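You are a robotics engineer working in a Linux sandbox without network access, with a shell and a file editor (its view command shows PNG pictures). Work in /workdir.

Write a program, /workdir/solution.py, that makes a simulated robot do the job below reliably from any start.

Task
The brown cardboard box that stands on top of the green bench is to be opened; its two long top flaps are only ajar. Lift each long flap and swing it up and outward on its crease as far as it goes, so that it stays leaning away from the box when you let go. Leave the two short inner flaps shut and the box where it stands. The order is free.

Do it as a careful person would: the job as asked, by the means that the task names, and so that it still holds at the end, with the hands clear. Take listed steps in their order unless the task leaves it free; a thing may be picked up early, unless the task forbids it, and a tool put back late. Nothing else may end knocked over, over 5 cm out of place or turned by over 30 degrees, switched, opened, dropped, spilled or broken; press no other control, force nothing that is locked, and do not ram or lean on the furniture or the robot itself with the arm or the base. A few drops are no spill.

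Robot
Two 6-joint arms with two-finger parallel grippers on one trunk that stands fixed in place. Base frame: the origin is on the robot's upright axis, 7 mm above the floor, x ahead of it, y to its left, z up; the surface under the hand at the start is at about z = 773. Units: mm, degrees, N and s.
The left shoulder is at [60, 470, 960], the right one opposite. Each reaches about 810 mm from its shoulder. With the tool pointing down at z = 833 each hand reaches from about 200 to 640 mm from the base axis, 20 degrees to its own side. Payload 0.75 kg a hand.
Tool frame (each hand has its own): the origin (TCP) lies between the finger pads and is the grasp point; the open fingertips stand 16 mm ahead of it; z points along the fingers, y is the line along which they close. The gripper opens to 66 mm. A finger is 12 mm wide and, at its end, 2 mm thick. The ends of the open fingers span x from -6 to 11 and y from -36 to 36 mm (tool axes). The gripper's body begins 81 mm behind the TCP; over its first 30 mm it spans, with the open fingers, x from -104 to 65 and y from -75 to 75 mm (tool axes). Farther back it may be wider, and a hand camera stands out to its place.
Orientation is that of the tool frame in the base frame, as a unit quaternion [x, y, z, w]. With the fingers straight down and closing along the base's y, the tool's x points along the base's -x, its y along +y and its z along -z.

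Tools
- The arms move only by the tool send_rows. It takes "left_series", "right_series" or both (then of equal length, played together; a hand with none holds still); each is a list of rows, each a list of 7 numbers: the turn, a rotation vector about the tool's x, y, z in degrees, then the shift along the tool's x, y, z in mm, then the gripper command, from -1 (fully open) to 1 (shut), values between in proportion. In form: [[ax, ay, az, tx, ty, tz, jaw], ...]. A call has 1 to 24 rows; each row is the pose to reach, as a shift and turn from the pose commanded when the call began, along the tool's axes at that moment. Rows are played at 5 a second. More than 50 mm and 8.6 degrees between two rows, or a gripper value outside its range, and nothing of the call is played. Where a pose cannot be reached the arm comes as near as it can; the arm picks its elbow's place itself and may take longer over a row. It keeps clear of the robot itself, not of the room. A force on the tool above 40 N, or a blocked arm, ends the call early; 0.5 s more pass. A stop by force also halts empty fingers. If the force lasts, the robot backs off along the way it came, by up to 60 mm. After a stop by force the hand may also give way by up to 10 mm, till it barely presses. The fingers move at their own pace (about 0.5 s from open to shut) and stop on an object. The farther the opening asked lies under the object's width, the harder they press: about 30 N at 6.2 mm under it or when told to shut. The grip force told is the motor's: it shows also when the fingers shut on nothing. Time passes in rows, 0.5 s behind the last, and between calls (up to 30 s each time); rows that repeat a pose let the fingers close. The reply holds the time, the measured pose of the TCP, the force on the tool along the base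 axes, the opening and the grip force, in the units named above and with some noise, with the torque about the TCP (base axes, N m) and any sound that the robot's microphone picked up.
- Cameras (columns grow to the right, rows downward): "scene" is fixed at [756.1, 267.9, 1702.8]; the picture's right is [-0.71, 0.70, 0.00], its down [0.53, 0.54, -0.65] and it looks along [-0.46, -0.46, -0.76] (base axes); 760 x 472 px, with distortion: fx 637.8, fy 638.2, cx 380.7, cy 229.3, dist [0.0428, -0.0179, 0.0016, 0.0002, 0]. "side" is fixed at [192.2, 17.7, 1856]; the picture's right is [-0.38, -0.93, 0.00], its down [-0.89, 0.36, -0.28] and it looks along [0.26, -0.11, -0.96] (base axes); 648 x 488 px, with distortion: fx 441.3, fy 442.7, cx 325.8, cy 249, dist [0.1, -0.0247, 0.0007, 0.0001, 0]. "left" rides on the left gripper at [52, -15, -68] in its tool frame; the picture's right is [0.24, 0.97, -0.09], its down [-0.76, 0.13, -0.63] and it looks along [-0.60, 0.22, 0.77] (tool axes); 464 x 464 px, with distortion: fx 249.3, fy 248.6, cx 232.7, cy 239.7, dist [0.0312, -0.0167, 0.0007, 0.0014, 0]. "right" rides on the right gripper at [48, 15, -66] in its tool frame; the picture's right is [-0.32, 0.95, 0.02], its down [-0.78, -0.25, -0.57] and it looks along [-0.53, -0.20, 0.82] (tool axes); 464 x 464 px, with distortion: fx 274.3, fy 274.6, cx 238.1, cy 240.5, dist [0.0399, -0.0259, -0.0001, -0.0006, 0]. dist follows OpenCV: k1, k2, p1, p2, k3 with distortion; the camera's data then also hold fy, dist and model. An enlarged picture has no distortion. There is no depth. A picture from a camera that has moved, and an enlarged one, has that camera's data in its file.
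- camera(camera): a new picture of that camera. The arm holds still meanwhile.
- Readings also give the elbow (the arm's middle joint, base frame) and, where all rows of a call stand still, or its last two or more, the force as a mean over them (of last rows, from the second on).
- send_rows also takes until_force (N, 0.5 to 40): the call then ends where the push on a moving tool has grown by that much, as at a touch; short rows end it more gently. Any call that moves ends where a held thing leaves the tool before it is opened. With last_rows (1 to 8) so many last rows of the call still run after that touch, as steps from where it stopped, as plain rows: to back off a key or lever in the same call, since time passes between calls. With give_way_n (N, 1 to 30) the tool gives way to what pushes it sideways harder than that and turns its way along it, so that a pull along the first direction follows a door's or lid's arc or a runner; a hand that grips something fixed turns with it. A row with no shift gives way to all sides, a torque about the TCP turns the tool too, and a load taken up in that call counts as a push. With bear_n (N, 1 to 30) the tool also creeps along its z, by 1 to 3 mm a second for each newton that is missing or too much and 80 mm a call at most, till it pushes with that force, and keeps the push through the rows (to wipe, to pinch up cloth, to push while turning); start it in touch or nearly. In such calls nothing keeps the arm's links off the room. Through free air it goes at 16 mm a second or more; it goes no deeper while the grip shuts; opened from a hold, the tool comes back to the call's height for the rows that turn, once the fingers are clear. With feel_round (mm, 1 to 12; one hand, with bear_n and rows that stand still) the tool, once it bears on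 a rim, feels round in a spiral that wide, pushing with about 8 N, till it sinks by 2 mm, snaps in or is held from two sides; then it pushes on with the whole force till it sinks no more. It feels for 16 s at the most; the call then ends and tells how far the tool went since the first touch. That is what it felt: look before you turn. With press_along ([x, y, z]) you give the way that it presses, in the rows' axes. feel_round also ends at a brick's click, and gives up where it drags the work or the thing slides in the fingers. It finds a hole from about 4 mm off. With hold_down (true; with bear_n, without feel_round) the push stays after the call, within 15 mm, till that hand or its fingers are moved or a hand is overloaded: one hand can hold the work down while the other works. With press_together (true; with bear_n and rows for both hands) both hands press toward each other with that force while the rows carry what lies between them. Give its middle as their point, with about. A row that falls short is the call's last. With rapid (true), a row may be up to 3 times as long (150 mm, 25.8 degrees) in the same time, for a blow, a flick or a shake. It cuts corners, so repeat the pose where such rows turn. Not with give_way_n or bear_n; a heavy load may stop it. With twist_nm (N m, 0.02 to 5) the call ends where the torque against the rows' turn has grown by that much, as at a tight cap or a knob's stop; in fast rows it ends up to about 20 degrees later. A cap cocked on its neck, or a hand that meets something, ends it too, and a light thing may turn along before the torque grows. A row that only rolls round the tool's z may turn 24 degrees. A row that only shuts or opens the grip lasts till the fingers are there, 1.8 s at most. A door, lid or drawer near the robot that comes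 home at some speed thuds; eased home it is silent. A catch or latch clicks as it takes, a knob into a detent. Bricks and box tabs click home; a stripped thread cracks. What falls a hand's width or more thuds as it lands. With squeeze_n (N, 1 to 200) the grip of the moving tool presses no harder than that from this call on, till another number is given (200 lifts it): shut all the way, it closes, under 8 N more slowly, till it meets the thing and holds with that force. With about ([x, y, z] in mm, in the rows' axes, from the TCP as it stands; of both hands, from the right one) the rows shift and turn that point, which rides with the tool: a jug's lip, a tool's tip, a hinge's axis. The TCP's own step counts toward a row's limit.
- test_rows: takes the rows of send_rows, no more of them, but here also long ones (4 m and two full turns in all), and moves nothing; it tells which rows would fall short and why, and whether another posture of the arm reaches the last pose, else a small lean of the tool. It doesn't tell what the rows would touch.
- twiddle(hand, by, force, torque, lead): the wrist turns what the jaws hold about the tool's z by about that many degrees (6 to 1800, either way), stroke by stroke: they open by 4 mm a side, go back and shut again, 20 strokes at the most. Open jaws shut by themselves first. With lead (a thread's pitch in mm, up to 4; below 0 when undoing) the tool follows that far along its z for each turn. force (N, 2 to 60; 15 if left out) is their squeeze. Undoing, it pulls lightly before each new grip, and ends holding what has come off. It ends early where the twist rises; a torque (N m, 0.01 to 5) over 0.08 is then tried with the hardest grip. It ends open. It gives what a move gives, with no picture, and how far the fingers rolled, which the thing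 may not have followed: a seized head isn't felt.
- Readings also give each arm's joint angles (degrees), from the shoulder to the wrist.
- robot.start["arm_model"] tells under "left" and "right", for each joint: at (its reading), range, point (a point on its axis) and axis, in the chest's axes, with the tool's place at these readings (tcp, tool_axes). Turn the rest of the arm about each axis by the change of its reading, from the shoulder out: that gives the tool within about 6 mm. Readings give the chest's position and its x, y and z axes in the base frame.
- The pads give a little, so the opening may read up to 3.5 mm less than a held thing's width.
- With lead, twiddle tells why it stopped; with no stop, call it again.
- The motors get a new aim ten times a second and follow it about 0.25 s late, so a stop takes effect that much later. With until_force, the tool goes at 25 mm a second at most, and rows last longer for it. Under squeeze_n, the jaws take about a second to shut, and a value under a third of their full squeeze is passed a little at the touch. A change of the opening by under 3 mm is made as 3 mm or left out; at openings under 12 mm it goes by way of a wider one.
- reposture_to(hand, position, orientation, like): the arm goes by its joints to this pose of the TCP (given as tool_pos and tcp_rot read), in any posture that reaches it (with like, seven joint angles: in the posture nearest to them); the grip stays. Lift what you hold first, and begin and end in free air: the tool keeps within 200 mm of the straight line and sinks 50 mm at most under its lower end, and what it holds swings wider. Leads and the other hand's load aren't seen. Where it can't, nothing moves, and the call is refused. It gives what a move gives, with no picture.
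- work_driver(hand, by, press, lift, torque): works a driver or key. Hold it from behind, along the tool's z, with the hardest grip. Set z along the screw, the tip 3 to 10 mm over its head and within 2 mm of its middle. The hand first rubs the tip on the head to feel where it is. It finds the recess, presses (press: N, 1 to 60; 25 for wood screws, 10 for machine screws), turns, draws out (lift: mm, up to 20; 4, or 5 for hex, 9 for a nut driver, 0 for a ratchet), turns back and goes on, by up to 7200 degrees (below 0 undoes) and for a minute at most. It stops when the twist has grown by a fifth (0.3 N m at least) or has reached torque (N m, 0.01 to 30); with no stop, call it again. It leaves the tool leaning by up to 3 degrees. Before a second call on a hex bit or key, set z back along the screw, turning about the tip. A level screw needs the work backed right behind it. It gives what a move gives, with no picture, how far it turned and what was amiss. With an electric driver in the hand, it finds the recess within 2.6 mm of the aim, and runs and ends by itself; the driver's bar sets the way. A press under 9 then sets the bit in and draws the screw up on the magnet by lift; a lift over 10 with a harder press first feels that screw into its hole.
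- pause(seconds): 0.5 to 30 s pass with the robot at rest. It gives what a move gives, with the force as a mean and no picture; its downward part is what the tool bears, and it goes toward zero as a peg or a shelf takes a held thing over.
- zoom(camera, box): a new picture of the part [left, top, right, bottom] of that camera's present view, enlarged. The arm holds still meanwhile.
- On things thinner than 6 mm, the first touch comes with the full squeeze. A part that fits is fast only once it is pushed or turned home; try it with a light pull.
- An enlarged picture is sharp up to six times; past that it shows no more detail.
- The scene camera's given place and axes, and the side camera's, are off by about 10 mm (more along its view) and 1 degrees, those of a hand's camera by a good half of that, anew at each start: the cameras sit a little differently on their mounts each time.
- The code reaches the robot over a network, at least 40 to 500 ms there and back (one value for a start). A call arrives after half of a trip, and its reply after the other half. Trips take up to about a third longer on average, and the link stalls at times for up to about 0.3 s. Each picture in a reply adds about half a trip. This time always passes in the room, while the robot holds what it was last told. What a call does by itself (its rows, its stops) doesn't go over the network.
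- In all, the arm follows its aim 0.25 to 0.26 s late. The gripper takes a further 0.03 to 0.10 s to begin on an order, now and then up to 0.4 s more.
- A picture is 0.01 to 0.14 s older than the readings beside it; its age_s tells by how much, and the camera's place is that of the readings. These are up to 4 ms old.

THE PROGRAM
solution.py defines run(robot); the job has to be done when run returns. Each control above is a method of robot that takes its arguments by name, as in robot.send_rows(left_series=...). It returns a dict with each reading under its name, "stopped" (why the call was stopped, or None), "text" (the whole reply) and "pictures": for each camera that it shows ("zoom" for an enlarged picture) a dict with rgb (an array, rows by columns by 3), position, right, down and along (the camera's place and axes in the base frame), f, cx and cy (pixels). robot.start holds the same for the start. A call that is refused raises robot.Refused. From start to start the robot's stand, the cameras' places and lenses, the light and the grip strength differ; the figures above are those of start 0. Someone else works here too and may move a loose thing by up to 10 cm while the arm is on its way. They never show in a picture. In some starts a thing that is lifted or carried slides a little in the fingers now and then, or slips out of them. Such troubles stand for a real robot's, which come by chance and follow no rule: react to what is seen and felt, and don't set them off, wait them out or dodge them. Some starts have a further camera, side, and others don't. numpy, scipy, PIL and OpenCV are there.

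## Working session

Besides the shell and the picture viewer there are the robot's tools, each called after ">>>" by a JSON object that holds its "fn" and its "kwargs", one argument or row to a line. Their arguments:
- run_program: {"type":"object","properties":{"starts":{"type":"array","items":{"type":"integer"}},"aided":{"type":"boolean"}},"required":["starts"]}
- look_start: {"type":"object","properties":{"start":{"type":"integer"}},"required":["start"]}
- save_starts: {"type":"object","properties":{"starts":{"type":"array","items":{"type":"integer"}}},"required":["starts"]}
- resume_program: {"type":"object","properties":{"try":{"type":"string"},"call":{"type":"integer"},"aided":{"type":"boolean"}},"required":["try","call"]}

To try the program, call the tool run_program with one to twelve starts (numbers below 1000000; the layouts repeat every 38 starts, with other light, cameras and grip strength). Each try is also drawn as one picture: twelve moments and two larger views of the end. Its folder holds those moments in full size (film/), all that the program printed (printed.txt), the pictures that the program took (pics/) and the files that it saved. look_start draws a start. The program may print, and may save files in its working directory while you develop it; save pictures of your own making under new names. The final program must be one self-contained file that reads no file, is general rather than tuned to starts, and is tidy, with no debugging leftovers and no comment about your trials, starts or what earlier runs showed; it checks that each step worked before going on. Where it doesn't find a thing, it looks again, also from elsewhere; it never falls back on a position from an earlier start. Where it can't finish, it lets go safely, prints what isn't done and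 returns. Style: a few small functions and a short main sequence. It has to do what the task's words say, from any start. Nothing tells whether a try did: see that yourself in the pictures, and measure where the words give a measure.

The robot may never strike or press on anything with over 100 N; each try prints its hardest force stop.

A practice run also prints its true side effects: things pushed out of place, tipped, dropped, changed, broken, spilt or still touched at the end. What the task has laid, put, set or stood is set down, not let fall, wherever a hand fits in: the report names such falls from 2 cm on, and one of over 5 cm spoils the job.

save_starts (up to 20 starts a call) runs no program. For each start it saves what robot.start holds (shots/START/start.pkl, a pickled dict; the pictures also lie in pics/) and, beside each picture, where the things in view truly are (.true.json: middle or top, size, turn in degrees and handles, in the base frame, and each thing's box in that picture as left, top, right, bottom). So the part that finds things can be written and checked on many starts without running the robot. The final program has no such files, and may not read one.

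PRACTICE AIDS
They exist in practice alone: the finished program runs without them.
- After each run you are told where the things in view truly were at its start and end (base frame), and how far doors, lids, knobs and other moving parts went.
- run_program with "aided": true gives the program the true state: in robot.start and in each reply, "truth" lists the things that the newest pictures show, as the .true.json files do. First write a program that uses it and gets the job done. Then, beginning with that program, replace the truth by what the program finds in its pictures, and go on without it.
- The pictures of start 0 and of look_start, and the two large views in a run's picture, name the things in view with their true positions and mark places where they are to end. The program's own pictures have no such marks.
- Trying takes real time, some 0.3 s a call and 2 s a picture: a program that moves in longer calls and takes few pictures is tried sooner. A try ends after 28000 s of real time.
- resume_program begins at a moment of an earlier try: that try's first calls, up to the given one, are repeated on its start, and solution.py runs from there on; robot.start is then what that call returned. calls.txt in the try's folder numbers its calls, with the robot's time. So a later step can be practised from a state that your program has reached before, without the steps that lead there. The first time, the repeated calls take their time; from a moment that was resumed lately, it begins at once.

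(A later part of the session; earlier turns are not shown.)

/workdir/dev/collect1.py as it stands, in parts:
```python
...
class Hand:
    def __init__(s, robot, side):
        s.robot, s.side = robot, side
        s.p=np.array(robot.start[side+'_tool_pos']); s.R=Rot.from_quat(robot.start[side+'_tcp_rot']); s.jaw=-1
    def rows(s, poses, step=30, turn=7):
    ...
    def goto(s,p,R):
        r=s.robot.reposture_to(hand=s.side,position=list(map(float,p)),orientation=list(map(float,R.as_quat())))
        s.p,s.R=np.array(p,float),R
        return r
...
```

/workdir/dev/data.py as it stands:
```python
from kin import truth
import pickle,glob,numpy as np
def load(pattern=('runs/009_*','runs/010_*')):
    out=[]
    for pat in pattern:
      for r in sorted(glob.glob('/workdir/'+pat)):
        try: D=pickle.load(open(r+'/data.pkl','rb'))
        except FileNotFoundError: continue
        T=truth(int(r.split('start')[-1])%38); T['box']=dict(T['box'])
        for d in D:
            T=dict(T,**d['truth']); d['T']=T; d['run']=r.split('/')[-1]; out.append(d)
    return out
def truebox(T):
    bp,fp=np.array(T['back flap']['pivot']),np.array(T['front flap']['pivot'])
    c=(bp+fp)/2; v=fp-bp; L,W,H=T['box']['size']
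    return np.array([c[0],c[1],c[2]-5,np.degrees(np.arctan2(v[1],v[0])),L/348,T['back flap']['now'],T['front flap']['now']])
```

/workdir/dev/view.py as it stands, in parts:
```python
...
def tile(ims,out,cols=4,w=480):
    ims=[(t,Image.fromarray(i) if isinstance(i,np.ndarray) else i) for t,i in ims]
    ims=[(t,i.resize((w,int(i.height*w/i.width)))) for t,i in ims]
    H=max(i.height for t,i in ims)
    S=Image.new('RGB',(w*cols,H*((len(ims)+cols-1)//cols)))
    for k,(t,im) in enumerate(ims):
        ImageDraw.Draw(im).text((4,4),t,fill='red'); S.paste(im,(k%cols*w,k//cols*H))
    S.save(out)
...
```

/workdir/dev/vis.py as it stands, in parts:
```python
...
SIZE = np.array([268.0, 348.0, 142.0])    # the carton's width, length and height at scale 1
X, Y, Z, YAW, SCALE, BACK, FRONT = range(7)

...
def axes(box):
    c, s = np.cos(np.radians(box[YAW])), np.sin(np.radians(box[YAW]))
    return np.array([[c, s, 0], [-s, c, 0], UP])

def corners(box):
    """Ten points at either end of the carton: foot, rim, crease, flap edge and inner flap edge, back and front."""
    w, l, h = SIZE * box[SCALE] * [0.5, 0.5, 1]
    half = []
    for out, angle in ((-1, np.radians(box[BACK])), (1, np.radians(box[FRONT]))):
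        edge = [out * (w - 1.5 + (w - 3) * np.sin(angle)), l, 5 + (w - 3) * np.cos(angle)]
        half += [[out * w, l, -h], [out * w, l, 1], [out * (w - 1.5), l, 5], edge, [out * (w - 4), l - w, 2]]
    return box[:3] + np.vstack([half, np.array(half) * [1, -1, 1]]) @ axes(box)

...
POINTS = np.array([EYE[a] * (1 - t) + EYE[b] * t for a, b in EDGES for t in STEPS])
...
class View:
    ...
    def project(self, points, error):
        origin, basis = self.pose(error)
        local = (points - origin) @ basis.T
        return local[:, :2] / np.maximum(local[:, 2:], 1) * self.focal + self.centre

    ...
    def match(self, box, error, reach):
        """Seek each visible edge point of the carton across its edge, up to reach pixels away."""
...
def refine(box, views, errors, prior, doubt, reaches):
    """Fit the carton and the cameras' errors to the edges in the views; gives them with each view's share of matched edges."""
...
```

View /workdir/dev/a.png

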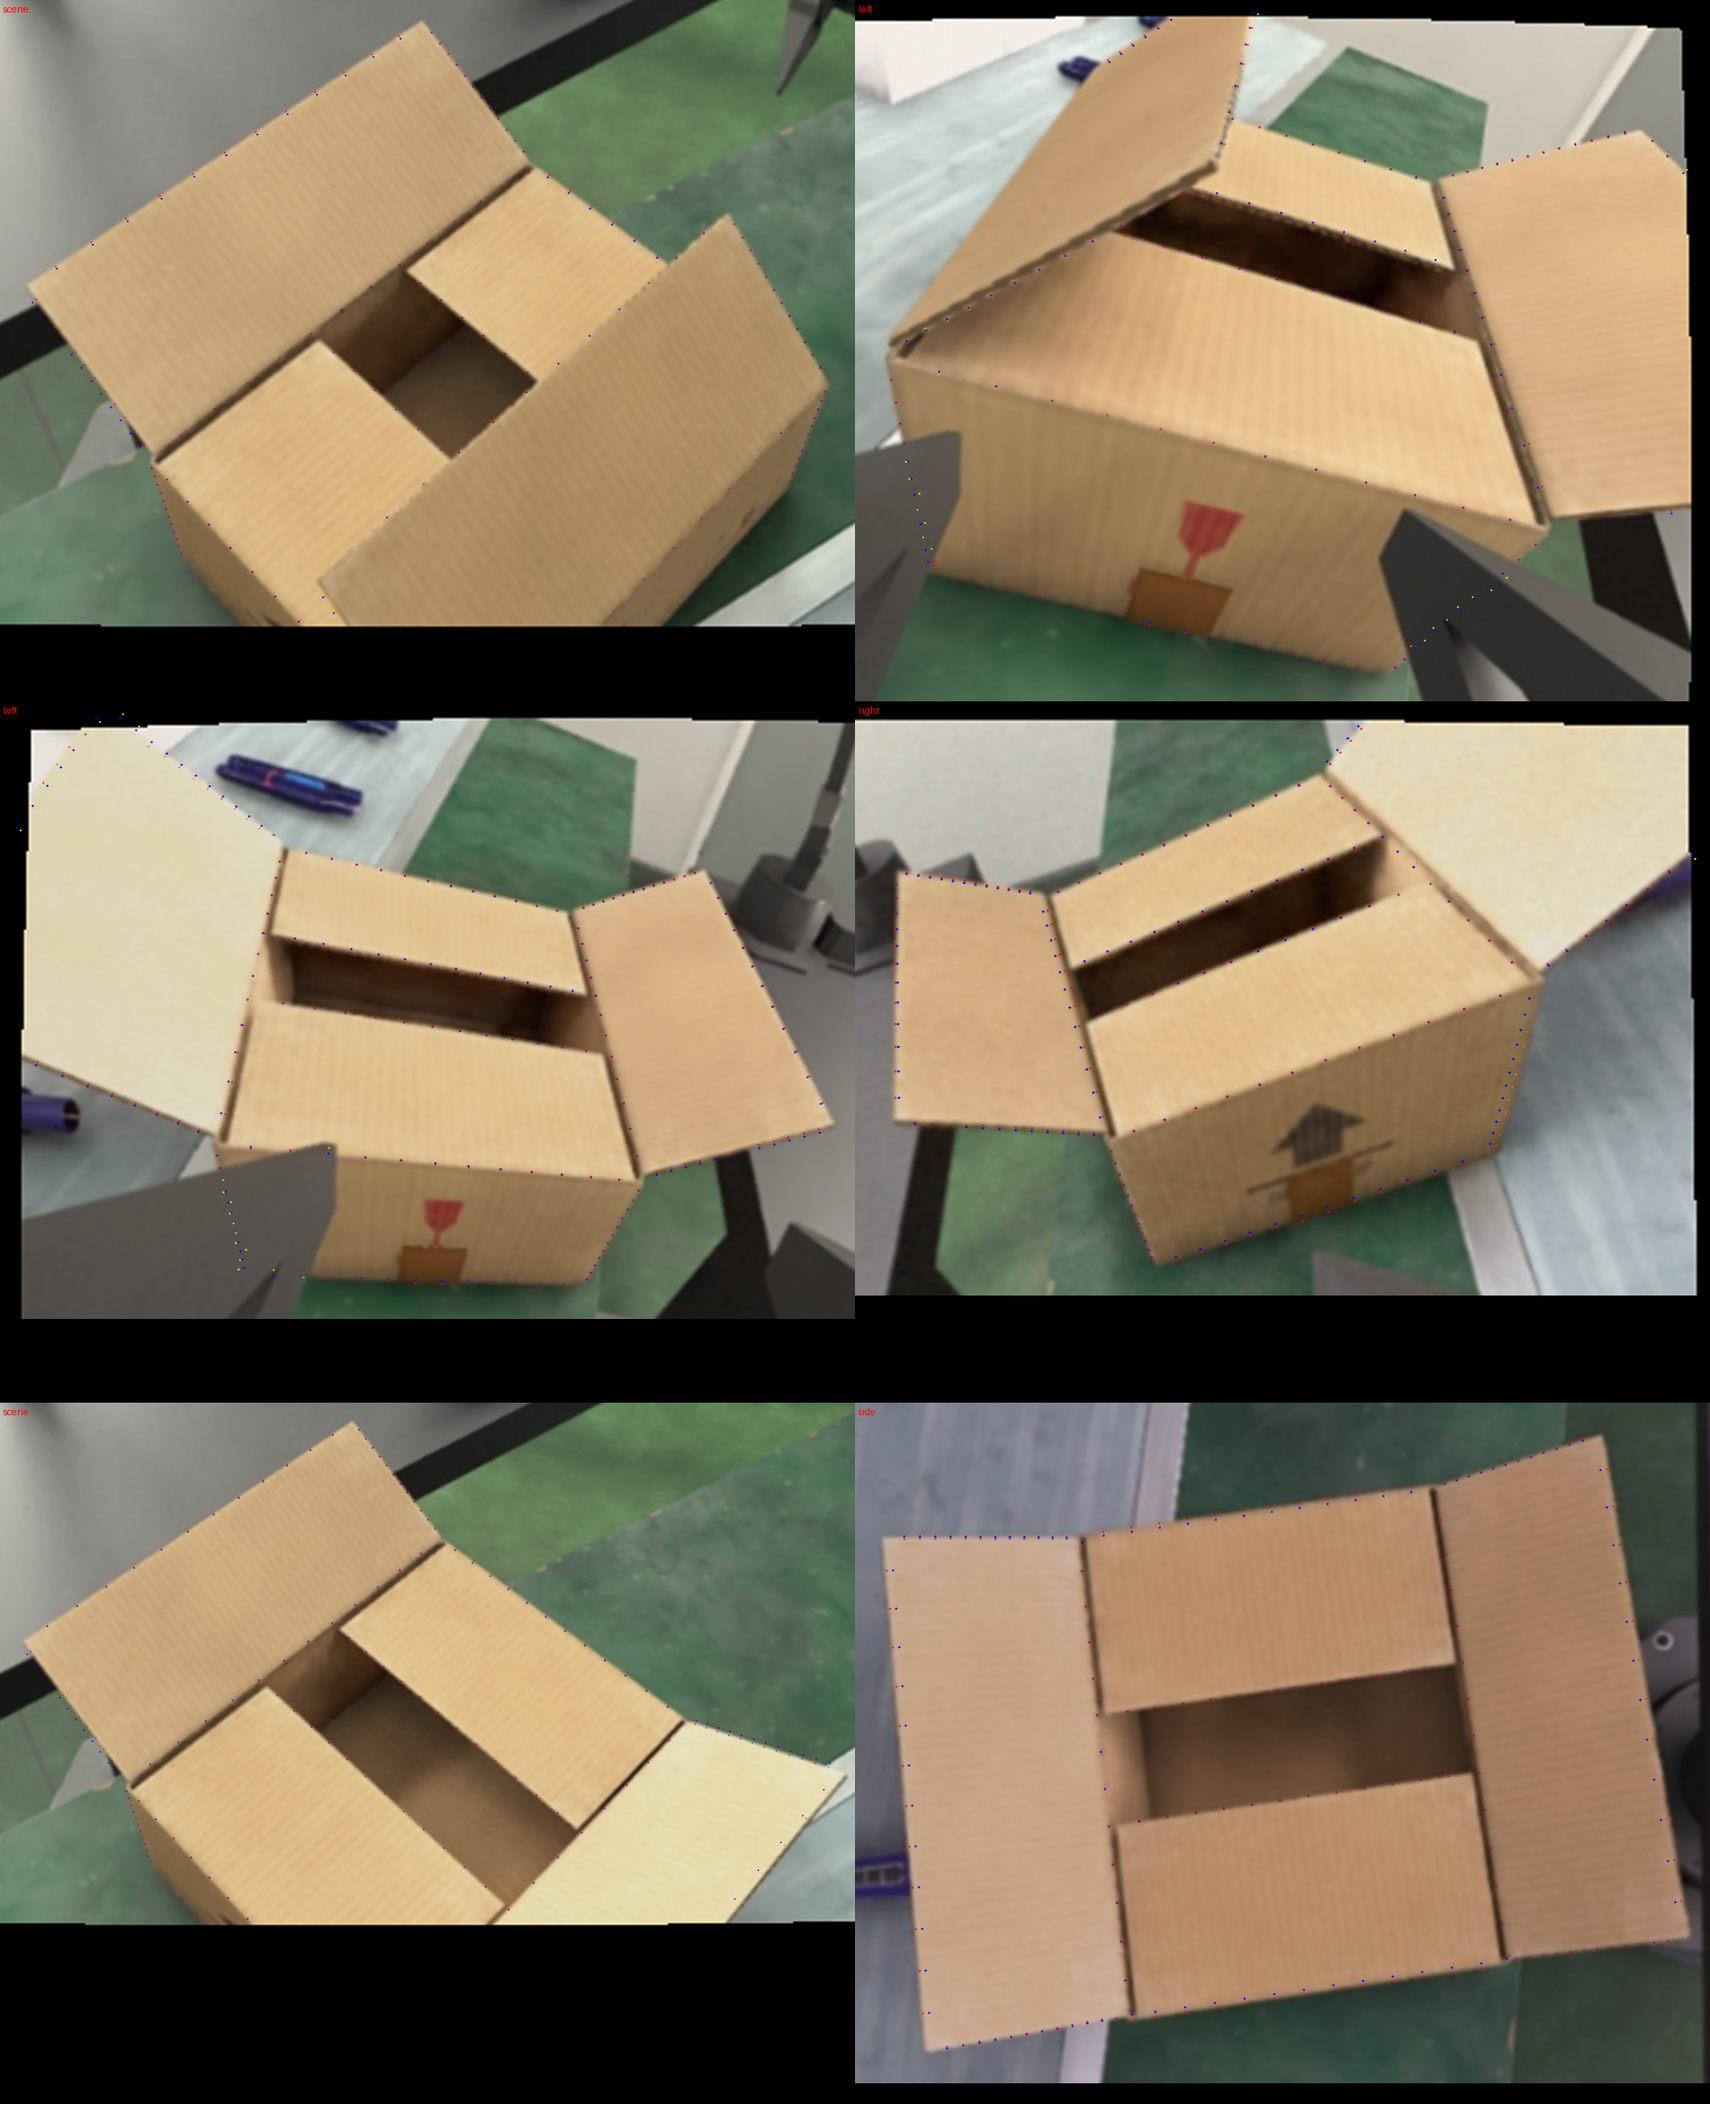

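```bash
cd /workdir/dev && cat > t3.py <<'E'
from t1 import *
import vis
from scipy.optimize import least_squares
D=load(); F={(r,t):(b,e) for r,t,b,e in pickle.load(open('/workdir/dev/fits.pkl','rb'))}
P=np.array([-3,1.5,5,1,0,0,2,0,0,0.,0])
names='flap pin ph rim fl sl sh foot wall endwall edgeup'.split()
def corners2(box,P):
    flap,pin,ph,rim,fl,sl,sh,foot,wall,endw,eu=P
    w,l,h=SIZE*box[SCALE]*[.5,.5,1]; half=[]
    for out,a in((-1,np.radians(box[BACK])),(1,np.radians(box[FRONT]))):
        edge=[out*(w-pin+(w+flap)*np.sin(a)),l+fl,ph+eu+(w+flap)*np.cos(a)]
        half+=[[out*(w+wall),l+endw,-h+foot],[out*(w+wall),l+endw,rim],[out*(w-pin),l+fl,ph],edge,[out*(w-4),l-w+sl,sh]]
    return box[:3]+np.vstack([half,np.array(half)*[1,-1,1]])@axes(box)
S=[]
for d in D:
    if (d['run'],d['tag']) in F:
        b,e=F[d['run'],d['tag']]; S.append([truebox(d['T']),[View(c,p) for c,p in d['pics'].items()],np.array(list(e.values()))])
for it in range(5):
    vis.corners=lambda b:corners2(b,P)
    A=np.eye(len(P))*1e-3; A[-1,-1]=1e9; g=np.zeros(len(P)); sh=[]
    for s in S:
        tb,V,e=s
        b,e,q=refine(tb,V,e,tb,np.r_[.5,.5,.5,.2,.002,.01,.01],[4,3,3]); s[2]=e; sh+=list(q)
        for v,x in zip(V,e):
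            idx,f,n,w=v.match(b,x,3)
            miss=lambda p:((f-v.project(POINTS[idx]@corners2(b,p[:len(P)]),p[len(P):]))*n).sum(1)
            p0=np.r_[P,x]; m=miss(p0); J=np.array([(m-miss(p0+d))/.05 for d in np.eye(len(p0))*.05]).T
            w=w/(1+m**2)**2
            H=J.T@(J*w[:,None]); gg=J.T@(w*m); k=len(P); H[k:,k:]+=np.diag(v.doubt**-2.); gg[k:]-=x*v.doubt**-2.
            K=H[:k,k:]@np.linalg.inv(H[k:,k:]); A+=H[:k,:k]-K@H[k:,:k]; g+=gg[:k]-K@gg[k:]
    P=P+np.linalg.solve(A,g); print(dict(zip(names,np.round(P,1).tolist())),np.mean(sh))
E
python3 t3.py
```

```text
{'flap': -2.9, 'pin': 1.9, 'ph': 6.2, 'rim': 2.2, 'fl': -1.7, 'sl': -0.7, 'sh': 2.7, 'foot': 1.1, 'wall': -0.4, 'endwall': -0.5, 'edgeup': 0.0} 0.7226485944587872
{'flap': -2.5, 'pin': 1.8, 'ph': 5.9, 'rim': 1.9, 'fl': -2.3, 'sl': -0.9, 'sh': 2.0, 'foot': 0.5, 'wall': -0.4, 'endwall': -0.3, 'edgeup': 0.0} 0.7622637624185549
{'flap': -2.3, 'pin': 1.7, 'ph': 5.6, 'rim': 1.4, 'fl': -2.5, 'sl': -1.0, 'sh': 1.3, 'foot': -0.2, 'wall': -0.3, 'endwall': -0.2, 'edgeup': 0.0} 0.7768743111550521
{'flap': -2.2, 'pin': 1.7, 'ph': 5.4, 'rim': 1.2, 'fl': -2.6, 'sl': -1.0, 'sh': 0.9, 'foot': -0.6, 'wall': -0.2, 'endwall': -0.1, 'edgeup': 0.0} 0.7828973297332554
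{'flap': -2.1, 'pin': 1.7, 'ph': 5.3, 'rim': 1.0, 'fl': -2.7, 'sl': -1.0, 'sh': 0.7, 'foot': -0.8, 'wall': -0.1, 'endwall': -0.1, 'edgeup': 0.0} 0.7851056046540686
```

```bash
cd /workdir/dev && python3 - <<'E'
s=open('vis.py').read()
s=s.replace("X, Y, Z, YAW, SCALE, BACK, FRONT = range(7)","X, Y, Z, YAW, SCALE, BACK, FRONT = range(7)")
s=s.replace("""        edge = [out * (w - 1.5 + (w - 3) * np.sin(angle)), l, 5 + (w - 3) * np.cos(angle)]
        half += [[out * w, l, -h], [out * w, l, 1], [out * (w - 1.5), l, 5], edge, [out * (w - 4), l - w, 2]]""","""        edge = [out * (w - 2 + (w - 2) * np.sin(angle)), l - 3, 5 + (w - 2) * np.cos(angle)]
        half += [[out * w, l, -h - 1], [out * w, l, 1], [out * (w - 2), l - 3, 5], edge, [out * (w - 4), l - w - 1, 1]]""")
open('vis.py','w').write(s)
from data import *; from view import tile
D=load(('runs/010_start9','runs/010_start11')); ims=[]
for d in D:
    if 'front' in d['tag'] or d['tag']=='done':
        b=d['T']['box']; print(d['run'],d['tag'],b['centre'],b['yaw'],b['tilt'],d['T']['front flap']['now'],d['read'][str(d['work'] or 'left')+'_tool_pos'],d['read'][str(d['work'] or 'left')+'_force'],d['read']['t'])
        for c,p in d['pics'].items():
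            if c!=d['work'] and 'ready' not in d['tag'] and (c!='side' or '35' in d['tag']) and d['tag']!='done': ims.append((d['tag'],p['rgb']))
tile(ims,'a.png',4,480)
E
```

```text
010_start9 front flap ready [466.0, 10.0, 858.0] 90.0 0 -48.5 [499.9, 322.2, 1027.4] [3.8, 1.8, 5.8] 46.0
010_start9 front flap 35 [466.0, 10.0, 858.0] 90.0 0 39.8 [654.8, 156.1, 1023.2] [-22.0, 8.7, -0.8] 57.8
010_start9 front flap 55 [466.0, 10.0, 858.0] 90.0 0 59.3 [677.9, 151.8, 996.3] [-23.2, 6.8, -0.9] 62.9
010_start9 front flap 59 [463.0, 19.0, 858.0] 86.0 0 60.0 [682.0, 150.5, 993.3] [-23.4, 5.7, 0.9] 64.9
010_start9 front flap 63 [465.0, 23.0, 861.0] 85.0 2 60.0 [684.9, 150.2, 988.1] [-14.3, 3.8, 4.1] 66.9
010_start9 done [465.0, 23.0, 861.0] 85.0 2 60.0 [455.5, 454.0, 1162.1] [0.0, -2.2, -8.7] 75.3
010_start11 front flap ready [473.0, 37.0, 858.0] 82.0 0 -48.4 [461.8, -271.6, 1025.4] [2.8, -1.6, 5.5] 43.9
010_start11 front flap 35 [474.0, 37.0, 858.0] 82.0 0 37.5 [634.8, -128.9, 1020.4] [-19.5, -8.7, -1.1] 56.1
010_start11 front flap 51 [474.0, 37.0, 858.0] 82.0 0 57.4 [655.2, -131.3, 1000.8] [-17.9, -6.3, -0.3] 61.0
010_start11 front flap 55 [473.0, 36.0, 859.0] 82.0 0 60.0 [659.5, -131.8, 997.2] [-16.1, -6.1, 2.2] 63.2
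010_start11 front flap 59 [466.0, 16.0, 858.0] 91.0 0 60.0 [662.1, -130.6, 991.9] [-20.8, -6.9, 1.8] 65.3
010_start11 front flap 63 [468.0, 15.0, 863.0] 92.0 2 60.0 [666.1, -131.4, 988.4] [-20.3, -6.5, 3.4] 67.4
010_start11 done [468.0, 15.0, 863.0] 92.0 2 60.0 [449.8, 449.4, 1177.4] [0.9, 1.0, 4.6] 75.9
```

View /workdir/dev/a.png

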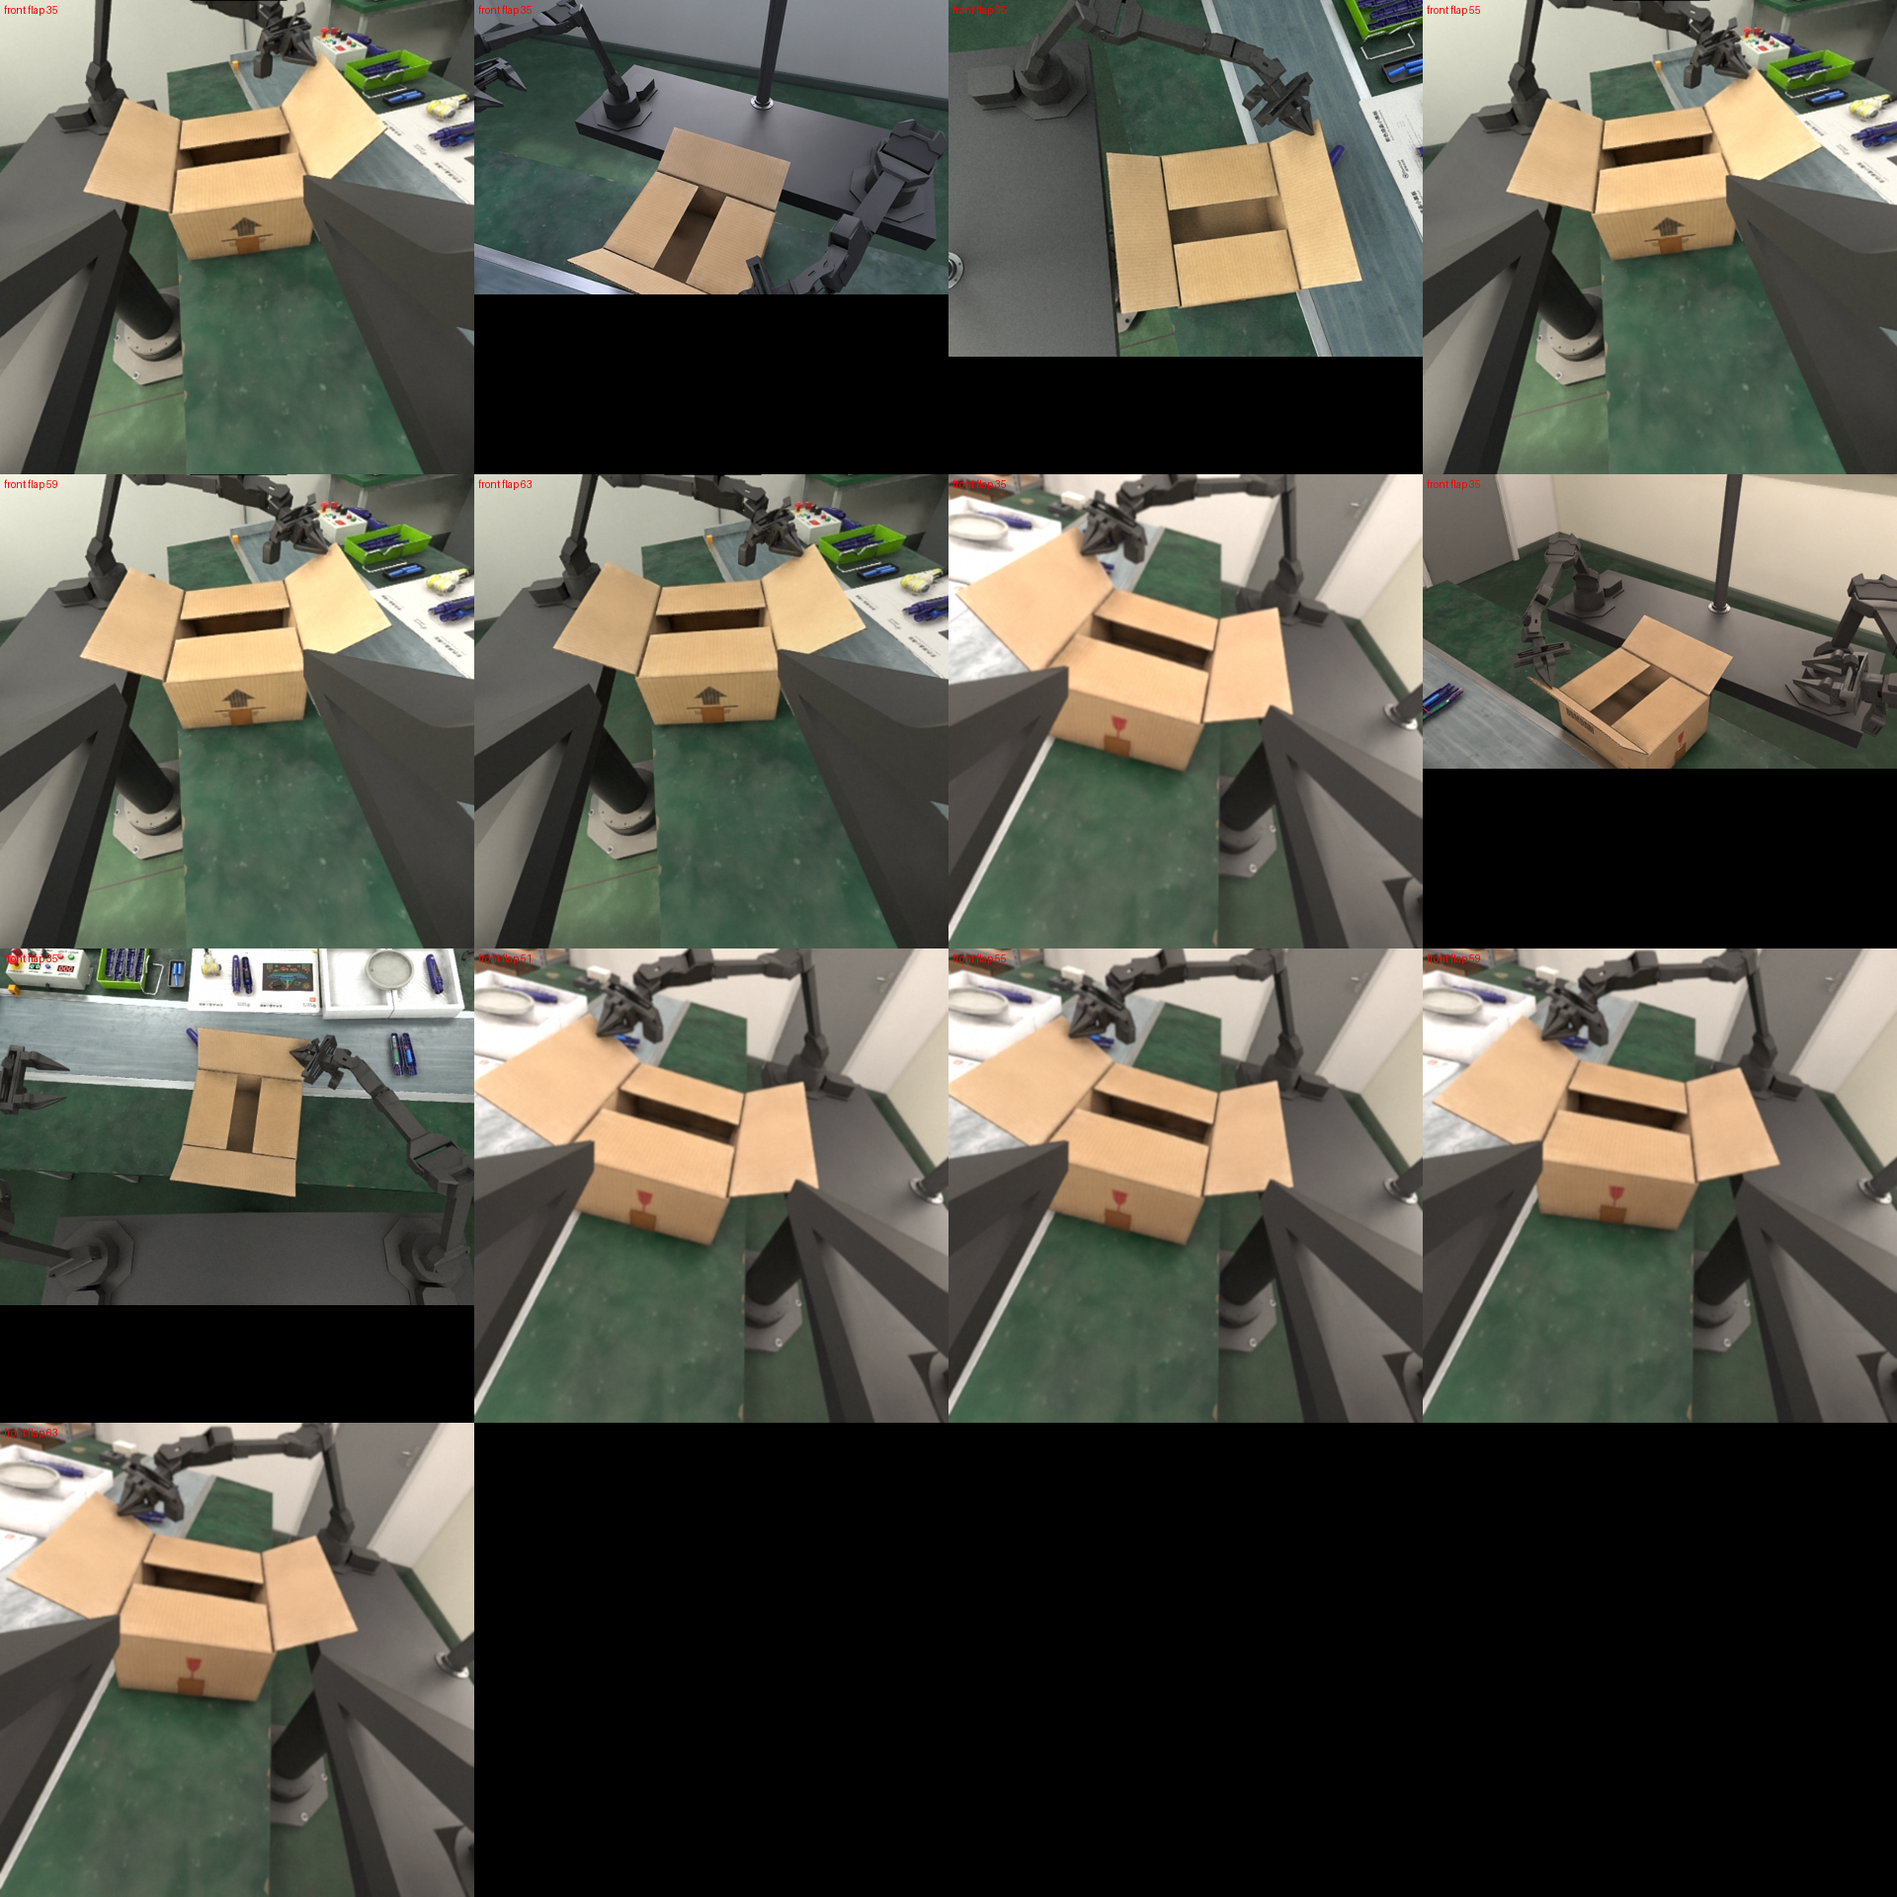

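```bash
cd /workdir/dev && cat > vis.py <<'E'
import cv2
import numpy as np
from scipy.spatial.transform import Rotation

UP = np.array([0.0, 0.0, 1.0])
SIZE = np.array([268.0, 348.0, 142.0])    # the carton's width, length and height at scale 1
YAW, ROCK, SCALE, BACK, FRONT = range(3, 8)

def unit(v):
    return v / np.linalg.norm(v, axis=-1, keepdims=True)

def axes(box):
    return Rotation.from_euler("ZY", box[[YAW, ROCK]], degrees=True).as_matrix().T

def corners(box):
    """Ten points at either end of the carton: foot, rim, crease, flap edge and inner flap edge, back and front."""
    w, l, h = SIZE * box[SCALE] * [0.5, 0.5, 1]
    half = []
    for out, angle in ((-1, np.radians(box[BACK])), (1, np.radians(box[FRONT]))):
        edge = [out * (w - 2) * (1 + np.sin(angle)), l - 3, 5 + (w - 2) * np.cos(angle)]
        half += [[out * w, l, -h - 1], [out * w, l, 1], [out * (w - 2), l - 3, 5], edge, [out * (w - 4), l - w - 1, 1]]
    return box[:3] + np.vstack([half, np.array(half) * [1, -1, 1]]) @ axes(box)

FACES = np.array([(0, 1, 5), (10, 11, 15), (0, 1, 10), (5, 6, 15), (1, 6, 11), (2, 3, 12), (7, 8, 17)])
END_EDGES = [(0, 1), (5, 6), (0, 5), (1, 6), (2, 3), (7, 8), (4, 9)]
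EDGES = END_EDGES + [(a + 10, b + 10) for a, b in END_EDGES] + [(a, a + 10) for a in (0, 1, 3, 5, 6, 8)]
STEPS = np.linspace(0.07, 0.93, 12)
EYE = np.eye(20)
POINTS = np.array([EYE[a] * (1 - t) + EYE[b] * t for a, b in EDGES for t in STEPS])
TANGENTS = np.array([EYE[b] - EYE[a] for a, b in EDGES for t in STEPS])
WIDE, NEAR = (40, 40, 28, 20, 14, 10, 8, 6, 4, 3, 3), (8, 6, 4, 3, 3)

def depth_of(points, origin, rays):
    """How many ray lengths away each ray meets the carton (inf where it misses)."""
    p = points[FACES[:, 0]]
    u, v = points[FACES[:, 1]] - p, points[FACES[:, 2]] - p
    normal = np.cross(u, v)
    t = ((p - origin) * normal).sum(1) / (rays @ normal.T + 1e-9)
    hit = origin + t[..., None] * rays[:, None] - p
    a, b = (hit * u).sum(2) / (u * u).sum(1), (hit * v).sum(2) / (v * v).sum(1)
    return np.where((t > 0) & (abs(a - 0.5) <= 0.5) & (abs(b - 0.5) <= 0.5), t, np.inf).min(1)

def cardboard(rgb):
    r, g, b = np.moveaxis(rgb + 8, 2, 0)
    warm = (r - b) / r
    grey = (abs(r - g) < 0.12 * r) & (abs(warm) < 0.25) & (r < 230)
    warm = warm - np.median(np.append(warm[grey], 0)) * np.interp(r, [200, 263], [1, 0.3])
    full = np.interp(r, [40, 70, 200, 263], [0.6, 0.36, 0.3, 0.08])
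    return (np.clip(np.minimum(warm / full - 0.3, 8 * ((r - g) / r + 0.08)) * 2, 0, 1)).astype(np.float32)

class View:
    def __init__(self, name, pic):
        self.name = name
        self.focal = np.array([pic["f"], pic.get("fy", pic["f"])])
        self.centre = np.array([pic["cx"], pic["cy"]])
        self.origin = np.array(pic["position"], float)
        self.basis = Rotation.from_matrix(np.array([pic["right"], pic["down"], pic["along"]], float)).as_matrix()
        self.doubt = np.repeat([9.0, 2.5] if name in ("left", "right") else [6.0, 0.6], 3)
        lens = np.diag([*self.focal, 1.0]); lens[:2, 2] = self.centre
        self.size = pic["rgb"].shape[1::-1]
        maps = cv2.initUndistortRectifyMap(lens, np.array(pic.get("dist", [0.0] * 5)), None, lens, self.size, cv2.CV_32FC1)
        rgb = cv2.GaussianBlur(np.asarray(pic["rgb"], np.float32), (0, 0), 0.7)
        self.image = cv2.remap(np.dstack([rgb, cardboard(rgb)]), *maps, cv2.INTER_LINEAR, borderValue=[np.nan] * 4)

    def pose(self, error):
        return self.origin + error[:3], self.basis @ cv2.Rodrigues(np.radians(error[3:]))[0]

    def project(self, points, error):
        origin, basis = self.pose(error)
        local = (points - origin) @ basis.T
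        return local[..., :2] / np.maximum(local[..., 2:], 1) * self.focal + self.centre

    def rays(self, pixels, error):
        return np.c_[(pixels - self.centre) / self.focal, np.ones(len(pixels))] @ self.pose(error)[1]

    def sample(self, pixels):
        return cv2.remap(self.image, pixels.astype(np.float32), None, cv2.INTER_LINEAR, borderValue=[np.nan] * 4)

    def match(self, box, error, reach):
        """Seek each visible edge point of the carton across its edge, up to reach pixels away."""
        pts, origin = corners(box), self.pose(error)[0]
        spots = POINTS @ pts
        pixel = self.project(spots, error)
        along = unit(self.project(spots + 0.01 * TANGENTS @ pts, error) - pixel + 1e-9)
        normal = along[:, ::-1] * [1, -1]
        ahead, behind = (np.isfinite(depth_of(pts, origin, self.rays(pixel + s * normal, error))) for s in (3, -3))
        inward = (ahead.astype(float) - behind)[:, None]
        seen = (depth_of(pts, origin, spots - origin) > 0.98) & (abs(pixel / self.size - 0.5) < 0.48).all(1)
        if reach > 8:
            seen &= ahead != behind
        width = max(2, reach // 2)
        line = pixel[:, None] + np.arange(-reach - width + 0.5, reach + width)[:, None] * normal[:, None]
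        profile = np.mean([self.sample(line + s * along[:, None]) for s in (-2, 0, 2)], 0)
        valid = np.isfinite(profile[..., :1])
        total, count = (np.cumsum(np.pad(a, ((0, 0), (1, 0), (0, 0))), 1) for a in (np.nan_to_num(profile), valid))
        mean = (total[:, width:] - total[:, :-width]) / np.maximum(count[:, width:] - count[:, :-width], 1e-6)
        ok = (count[:, width:] - count[:, :-width])[..., 0] >= 2
        before, after = mean[:, :-width], mean[:, width:]
        step = after - before
        contrast = np.linalg.norm(step[..., :3], axis=2) / (np.linalg.norm(after[..., :3] + before[..., :3], axis=2) / 2 + 60)
        inside = np.where(inward > 0, after[..., 3], np.where(inward < 0, before[..., 3], np.maximum(after[..., 3], before[..., 3])))
        score = 0.5 * inward * step[..., 3] + (reach <= 8) * contrast * (0.3 + 0.7 * inside) * 1.5
        score = score * ok[:, :-width] * ok[:, width:]
        shifts = np.arange(-reach, reach + 1)
        best = np.argmax((score * (1 - 0.4 * (shifts / reach) ** 2))[:, 1:-1], 1) + 1
        lo, peak, hi = (score[np.arange(len(best)), best + k] for k in (-1, 0, 1))
        shift = shifts[best] + np.clip((hi - lo) / np.maximum(2 * (2 * peak - lo - hi), 1e-6), -0.5, 0.5)
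        return np.flatnonzero(seen), (pixel + shift[:, None] * normal)[seen], normal[seen], np.clip(peak / 0.3, 0, 1)[seen]


def refine(box, views, errors, doubt, reaches, steady=False):
    """Fit the carton and the cameras' errors to the edges in the views; gives them with each view's share of matched edges."""
    state = np.concatenate([box, *errors])
    mean = state * np.r_[np.ones(8), np.full(6 * len(views), steady)]
    sigma = np.concatenate([doubt, *(v.doubt * (0.003 if steady else 1) for v in views)])
    delta = np.r_[1, 1, 1, 0.1, 0.1, 0.002, 0.2, 0.2, 1, 1, 1, 0.05, 0.05, 0.05]
    for reach in reaches:
        rows, misses, weights, owner = [], [], [], []
        shapes = [corners(state[:8] + d[:8]) for d in np.diag(delta)]
        for k, view in enumerate(views):
            own = np.r_[0:8, 8 + 6 * k:14 + 6 * k]
            error = state[own[8:]]
            index, found, normal, weight = view.match(state[:8], error, reach)
            miss = lambda shape, e: ((found - view.project(POINTS[index] @ shape, e)) * normal).sum(1)
            here = miss(shapes[-1], error)
            slope = np.zeros((len(index), len(state)))
            slope[:, own] = np.array([here - miss(s, error + d[8:]) for s, d in zip(shapes, np.diag(delta))]).T / delta
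            rows.append(slope), misses.append(here), weights.append(weight), owner.append(np.full(len(index), k))
        slope, miss, weight, owner = map(np.concatenate, (rows, misses, weights, owner))
        step, spread = np.zeros(len(state)), reach / 4
        for k in range(5):
            w = weight / (1 + ((miss - slope @ step) / (spread * (2 if k < 2 else 1))) ** 2) ** 2 / (2 * spread) ** 2
            step = np.linalg.solve(slope.T @ (slope * w[:, None]) + np.diag(sigma ** -2.0),
                                   slope.T @ (w * miss) + (mean - state) / sigma ** 2)
        state = state + step
    good = weight * np.exp(-0.5 * ((miss - slope @ step) / 1.2) ** 2)
    share = np.bincount(owner, good, len(views)) / (np.bincount(owner, minlength=len(views)) + 5)
    return state[:8], state[8:].reshape(-1, 6), share

UNKNOWN = np.array([0, 0, 920, 0, 0, 1, -45, -45.0])
LOOSE = np.array([100, 100, 30, 45, 0.01, 0.06, 20, 20])
def guesses(views, box):
    grid = np.mgrid[200:800:20, -400:401:20, 0:1].reshape(3, -1).T + box[2] * UP
    body = np.mgrid[-110:111:55, -110:111:55, -120:1:60].reshape(3, -1).T
    brown = sum(np.nan_to_num(v.sample(v.project(grid[:, None] + body, np.zeros(6)))[..., 3] - 0.5).sum(1) for v in views)
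    return [np.r_[grid[brown.argmax()], yaw, box[ROCK:]] for yaw in range(-60, 91, 30)]

def search(views, box):
    fits=[refine(g, views, np.zeros((len(views), 6)), LOOSE, WIDE) for g in guesses(views, box)]
    return max(fits,key=lambda f:f[2].mean()), fits
E
sed -i 's/np.degrees(np.arctan2(v\[1\],v\[0\])),L/np.degrees(np.arctan2(v[1],v[0])),0,L/' data.py
cat > t4.py <<'E'
from t1 import *
np.set_printoptions(suppress=True,linewidth=200)
D=load()
for drop in ((),('side',),('side','scene')):
  E=[];t=time.time(); print(drop)
  for d in D:
    if d['tag']!='ajar': continue
    tb=truebox(d['T']); V=[View(c,p) for c,p in d['pics'].items() if c not in drop]
    (b,e,s),fits=search(V,UNKNOWN); x=b-tb; x[SCALE]*=100; E.append(x)
    print(d['run'],np.round(x,1),np.round(s,2),np.round([f[2].mean() for f in fits],2))
  print(np.round(np.mean(E,0),1),np.round(np.std(E,0),1),time.time()-t)
E
python3 t4.py
```

```text
()
009_start0 [-4.3 -8.3  0.3  0.2 -0.   0.3 -0.1  0.8] [0.8  0.75 0.85 0.8 ] [0.16 0.8  0.8  0.64 0.32 0.32]
009_start10 [-2.7 -3.3 -0.1  0.3 -0.   0.1  0.3  0.5] [0.63 0.82 0.83 0.76] [0.22 0.76 0.76 0.21 0.26 0.31]
009_start16 [-2.3 -2.4 -1.8 -0.2 -0.   0.2  0.1  0.7] [0.75 0.85 0.8  0.5 ] [0.13 0.72 0.72 0.26 0.25 0.2 ]
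009_start2 [ 6.3 -3.  -8.8  0.1 -0.   1.4  0.1  1.3] [0.7  0.78 0.85 0.84] [0.22 0.12 0.79 0.79 0.79 0.14]
010_start1 [ 2.5 -1.1 -0.2  0.3 -0.   0.   0.1  0.6] [0.78 0.77 0.84 0.82] [0.32 0.24 0.8  0.8  0.16 0.33]
010_start11 [ 2.  -6.4  3.1 -0.3  0.  -0.7  0.3 -0.2] [0.76 0.81 0.7  0.86] [0.17 0.78 0.78 0.78 0.19 0.28]
010_start12 [-3.9  5.2  1.4 -0.1 -0.   0.4 -0.3  0.8] [0.82 0.66 0.77 0.69] [0.15 0.74 0.74 0.17 0.34 0.23]
010_start13 [11.5 -5.8  3.7  0.5  0.   0.6  0.1  0.9] [0.81 0.8  0.84 0.78] [0.21 0.15 0.81 0.81 0.65 0.27]
010_start14 [-0.5  2.8 -6.7 -0.4  0.   0.3 -0.3  0.1] [0.84 0.82 0.81 0.78] [0.2  0.27 0.81 0.81 0.3  0.36]
010_start15 [-1.6  3.8  8.7  0.1  0.  -1.3  0.   1. ] [0.79 0.77 0.79 0.79] [0.22 0.79 0.79 0.79 0.28 0.28]
010_start17 [-0.1  3.7 -5.7  0.  -0.   0.4  0.   0.3] [0.77 0.84 0.85 0.83] [0.19 0.82 0.82 0.82 0.18 0.24]
010_start18 [-2.6 -6.3  4.9 -0.2 -0.   0.3  0.1  0.3] [0.79 0.77 0.77 0.84] [0.25 0.18 0.79 0.79 0.17 0.25]
010_start5 [ 4.1  1.1 -0.4 -0.1 -0.  -0.2  0.1  0.9] [0.82 0.77 0.81 0.79] [0.17 0.8  0.8  0.8  0.35 0.28]
010_start7 [-5.2 -2.7  4.4  0.   0.   1.2 -0.   0.7] [0.8  0.82 0.81 0.87] [0.44 0.17 0.82 0.82 0.22 0.33]
010_start8 [ 0.3  2.   2.4  0.3  0.  -0.7 -0.   0.9] [0.85 0.86 0.75 0.76] [0.19 0.81 0.81 0.81 0.16 0.38]
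010_start9 [-5.2 -4.2 -0.1  0.1  0.  -0.8 -0.6  0.4] [0.78 0.78 0.74 0.77] [0.18 0.77 0.77 0.77 0.22 0.32]
[-0.1 -1.6  0.3  0.  -0.   0.1  0.   0.6] [4.4 4.1 4.4 0.2 0.  0.7 0.2 0.4] 17.69103193283081
('side',)
009_start0 [ -5.3 -10.5  -1.2   0.5  -0.    0.6  -0.1   1. ] [0.8  0.74 0.86] [0.19 0.8  0.8  0.18 0.34 0.28]
009_start10 [-3.  -3.7 -0.3  0.4 -0.   0.1  0.6 -0.1] [0.65 0.81 0.81] [0.22 0.76 0.76 0.2  0.27 0.31]
009_start16 [-2.1 -3.5 -1.3 -0.2 -0.   0.4  0.1  0.8] [0.75 0.85 0.8 ] [0.18 0.8  0.8  0.32 0.26 0.23]
009_start2 [ 8.1 -5.  -8.9 -0.  -0.   0.7 -0.   1.4] [0.71 0.78 0.84] [0.22 0.12 0.78 0.78 0.78 0.22]
010_start1 [ 3.6 -2.5  0.4  0.3 -0.  -0.2 -0.1  0.7] [0.78 0.77 0.83] [0.32 0.15 0.8  0.8  0.12 0.32]
010_start11 [ 2.6 -8.1  2.3 -0.3  0.  -0.8  0.1  0.1] [0.75 0.81 0.71] [0.19 0.76 0.76 0.76 0.28 0.28]
010_start12 [-2.   6.   1.7  0.5 -0.   0.4 -0.3  0.9] [0.82 0.66 0.78] [0.16 0.66 0.75 0.18 0.27 0.23]
010_start13 [ 9.8 -8.5  4.   0.5  0.   1.1  0.   1. ] [0.82 0.8  0.84] [0.28 0.82 0.82 0.82 0.65 0.28]
010_start14 [ 2.8  2.2 -4.9 -0.3  0.  -0.5 -0.2  0.7] [0.85 0.81 0.82] [0.18 0.83 0.83 0.83 0.69 0.26]
010_start15 [-4.5  3.5 10.4  0.5  0.  -1.1 -0.4  1.2] [0.79 0.78 0.79] [0.22 0.56 0.79 0.79 0.18 0.26]
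010_start17 [ 0.7  3.4 -5.5  0.2 -0.   0.4  0.   0.5] [0.77 0.84 0.85] [0.16 0.82 0.82 0.82 0.25 0.32]
010_start18 [-1.4 -4.8  5.9 -0.2 -0.   0.9  0.1  0.4] [0.79 0.77 0.78] [0.23 0.15 0.78 0.78 0.2  0.23]
010_start5 [ 5.4  6.5  0.5 -0.2  0.   1.  -0.2  0.9] [0.83 0.78 0.77] [0.28 0.79 0.79 0.79 0.32 0.29]
010_start7 [-4.7 -3.4  4.4 -0.1  0.   1.3 -0.   0.9] [0.8  0.82 0.82] [0.28 0.2  0.81 0.81 0.63 0.26]
010_start8 [ 0.   5.   0.7  0.4  0.  -0.5 -0.2  0.9] [0.85 0.86 0.75] [0.26 0.82 0.82 0.82 0.3  0.29]
010_start9 [-0.1 -1.6 -0.5 -0.2  0.  -2.4 -0.5  0.4] [0.78 0.78 0.75] [0.18 0.77 0.77 0.77 0.21 0.2 ]
[ 0.6 -1.6  0.5  0.1 -0.   0.1 -0.1  0.7] [4.4 5.2 4.5 0.3 0.  0.9 0.2 0.4] 13.682682275772095
('side', 'scene')
009_start0 [ -5.1 -13.5  -0.5   0.2  -0.    0.5  -0.4   1. ] [0.8  0.75] [0.16 0.18 0.78 0.19 0.16 0.29]
009_start10 [ -2.3 -12.3   1.2   0.9  -0.   -1.3   0.9  -0.8] [0.65 0.81] [0.2  0.23 0.73 0.21 0.32 0.32]
009_start16 [-7.8 -2.3  4.  -0.1 -0.   1.  -0.4  0.9] [0.76 0.85] [0.17 0.69 0.81 0.19 0.29 0.33]
009_start2 [ 1.3 -1.9 -6.2  0.2  0.  -1.3 -0.6  1.7] [0.74 0.77] [0.27 0.1  0.75 0.75 0.75 0.25]
010_start1 [ 1.2 -2.3  0.9 -0.6 -0.  -0.5 -0.   0.8] [0.78 0.78] [0.3  0.15 0.78 0.63 0.21 0.3 ]
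010_start11 [ 5.7 -8.2  2.  -0.4 -0.  -0.3  0.2 -0.3] [0.76 0.81] [0.19 0.23 0.78 0.21 0.31 0.32]
010_start12 [-7.4 11.6  1.2  0.  -0.  -0.5 -0.5  0.5] [0.83 0.67] [0.13 0.65 0.75 0.2  0.31 0.3 ]
010_start13 [  5.  -13.    2.9   0.6   0.   -0.5  -0.1   1. ] [0.82 0.8 ] [0.37 0.81 0.81 0.66 0.71 0.38]
010_start14 [ 2.9  6.  -0.8 -0.1  0.   0.4 -0.3  0.7] [0.85 0.81] [0.36 0.83 0.83 0.83 0.19 0.39]
010_start15 [ 1.   3.4  6.8  0.3 -0.   0.1 -0.2  1. ] [0.79 0.77] [0.3  0.63 0.78 0.19 0.27 0.31]
010_start17 [ 1.9 -1.8 -3.4  0.4 -0.   0.1 -0.5  0.2] [0.77 0.85] [0.24 0.81 0.81 0.81 0.25 0.3 ]
010_start18 [-3.1 -9.1  2.5 -0.4  0.   0.9 -0.   0.3] [0.79 0.78] [0.3  0.18 0.78 0.64 0.2  0.29]
010_start5 [ 1.5 -0.4 -0.2  0.1 -0.   2.  -0.6  0.8] [0.83 0.78] [0.32 0.81 0.81 0.81 0.33 0.3 ]
010_start7 [-1.  -6.9  6.1 -0.1 -0.   3.5  0.1  0.7] [0.8  0.82] [0.38 0.19 0.81 0.81 0.46 0.38]
010_start8 [ 0.   5.4  0.5  0.7  0.  -1.2 -0.3  0.9] [0.85 0.86] [0.14 0.86 0.86 0.86 0.26 0.26]
010_start9 [-1.3 -0.2 -1.5 -0.4  0.  -2.9 -0.3  0.4] [0.78 0.78] [0.23 0.78 0.78 0.78 0.18 0.27]
[-0.5 -2.8  1.   0.1 -0.  -0.  -0.2  0.6] [3.8 7.1 3.2 0.4 0.  1.4 0.4 0.6] 8.88523554801941
```

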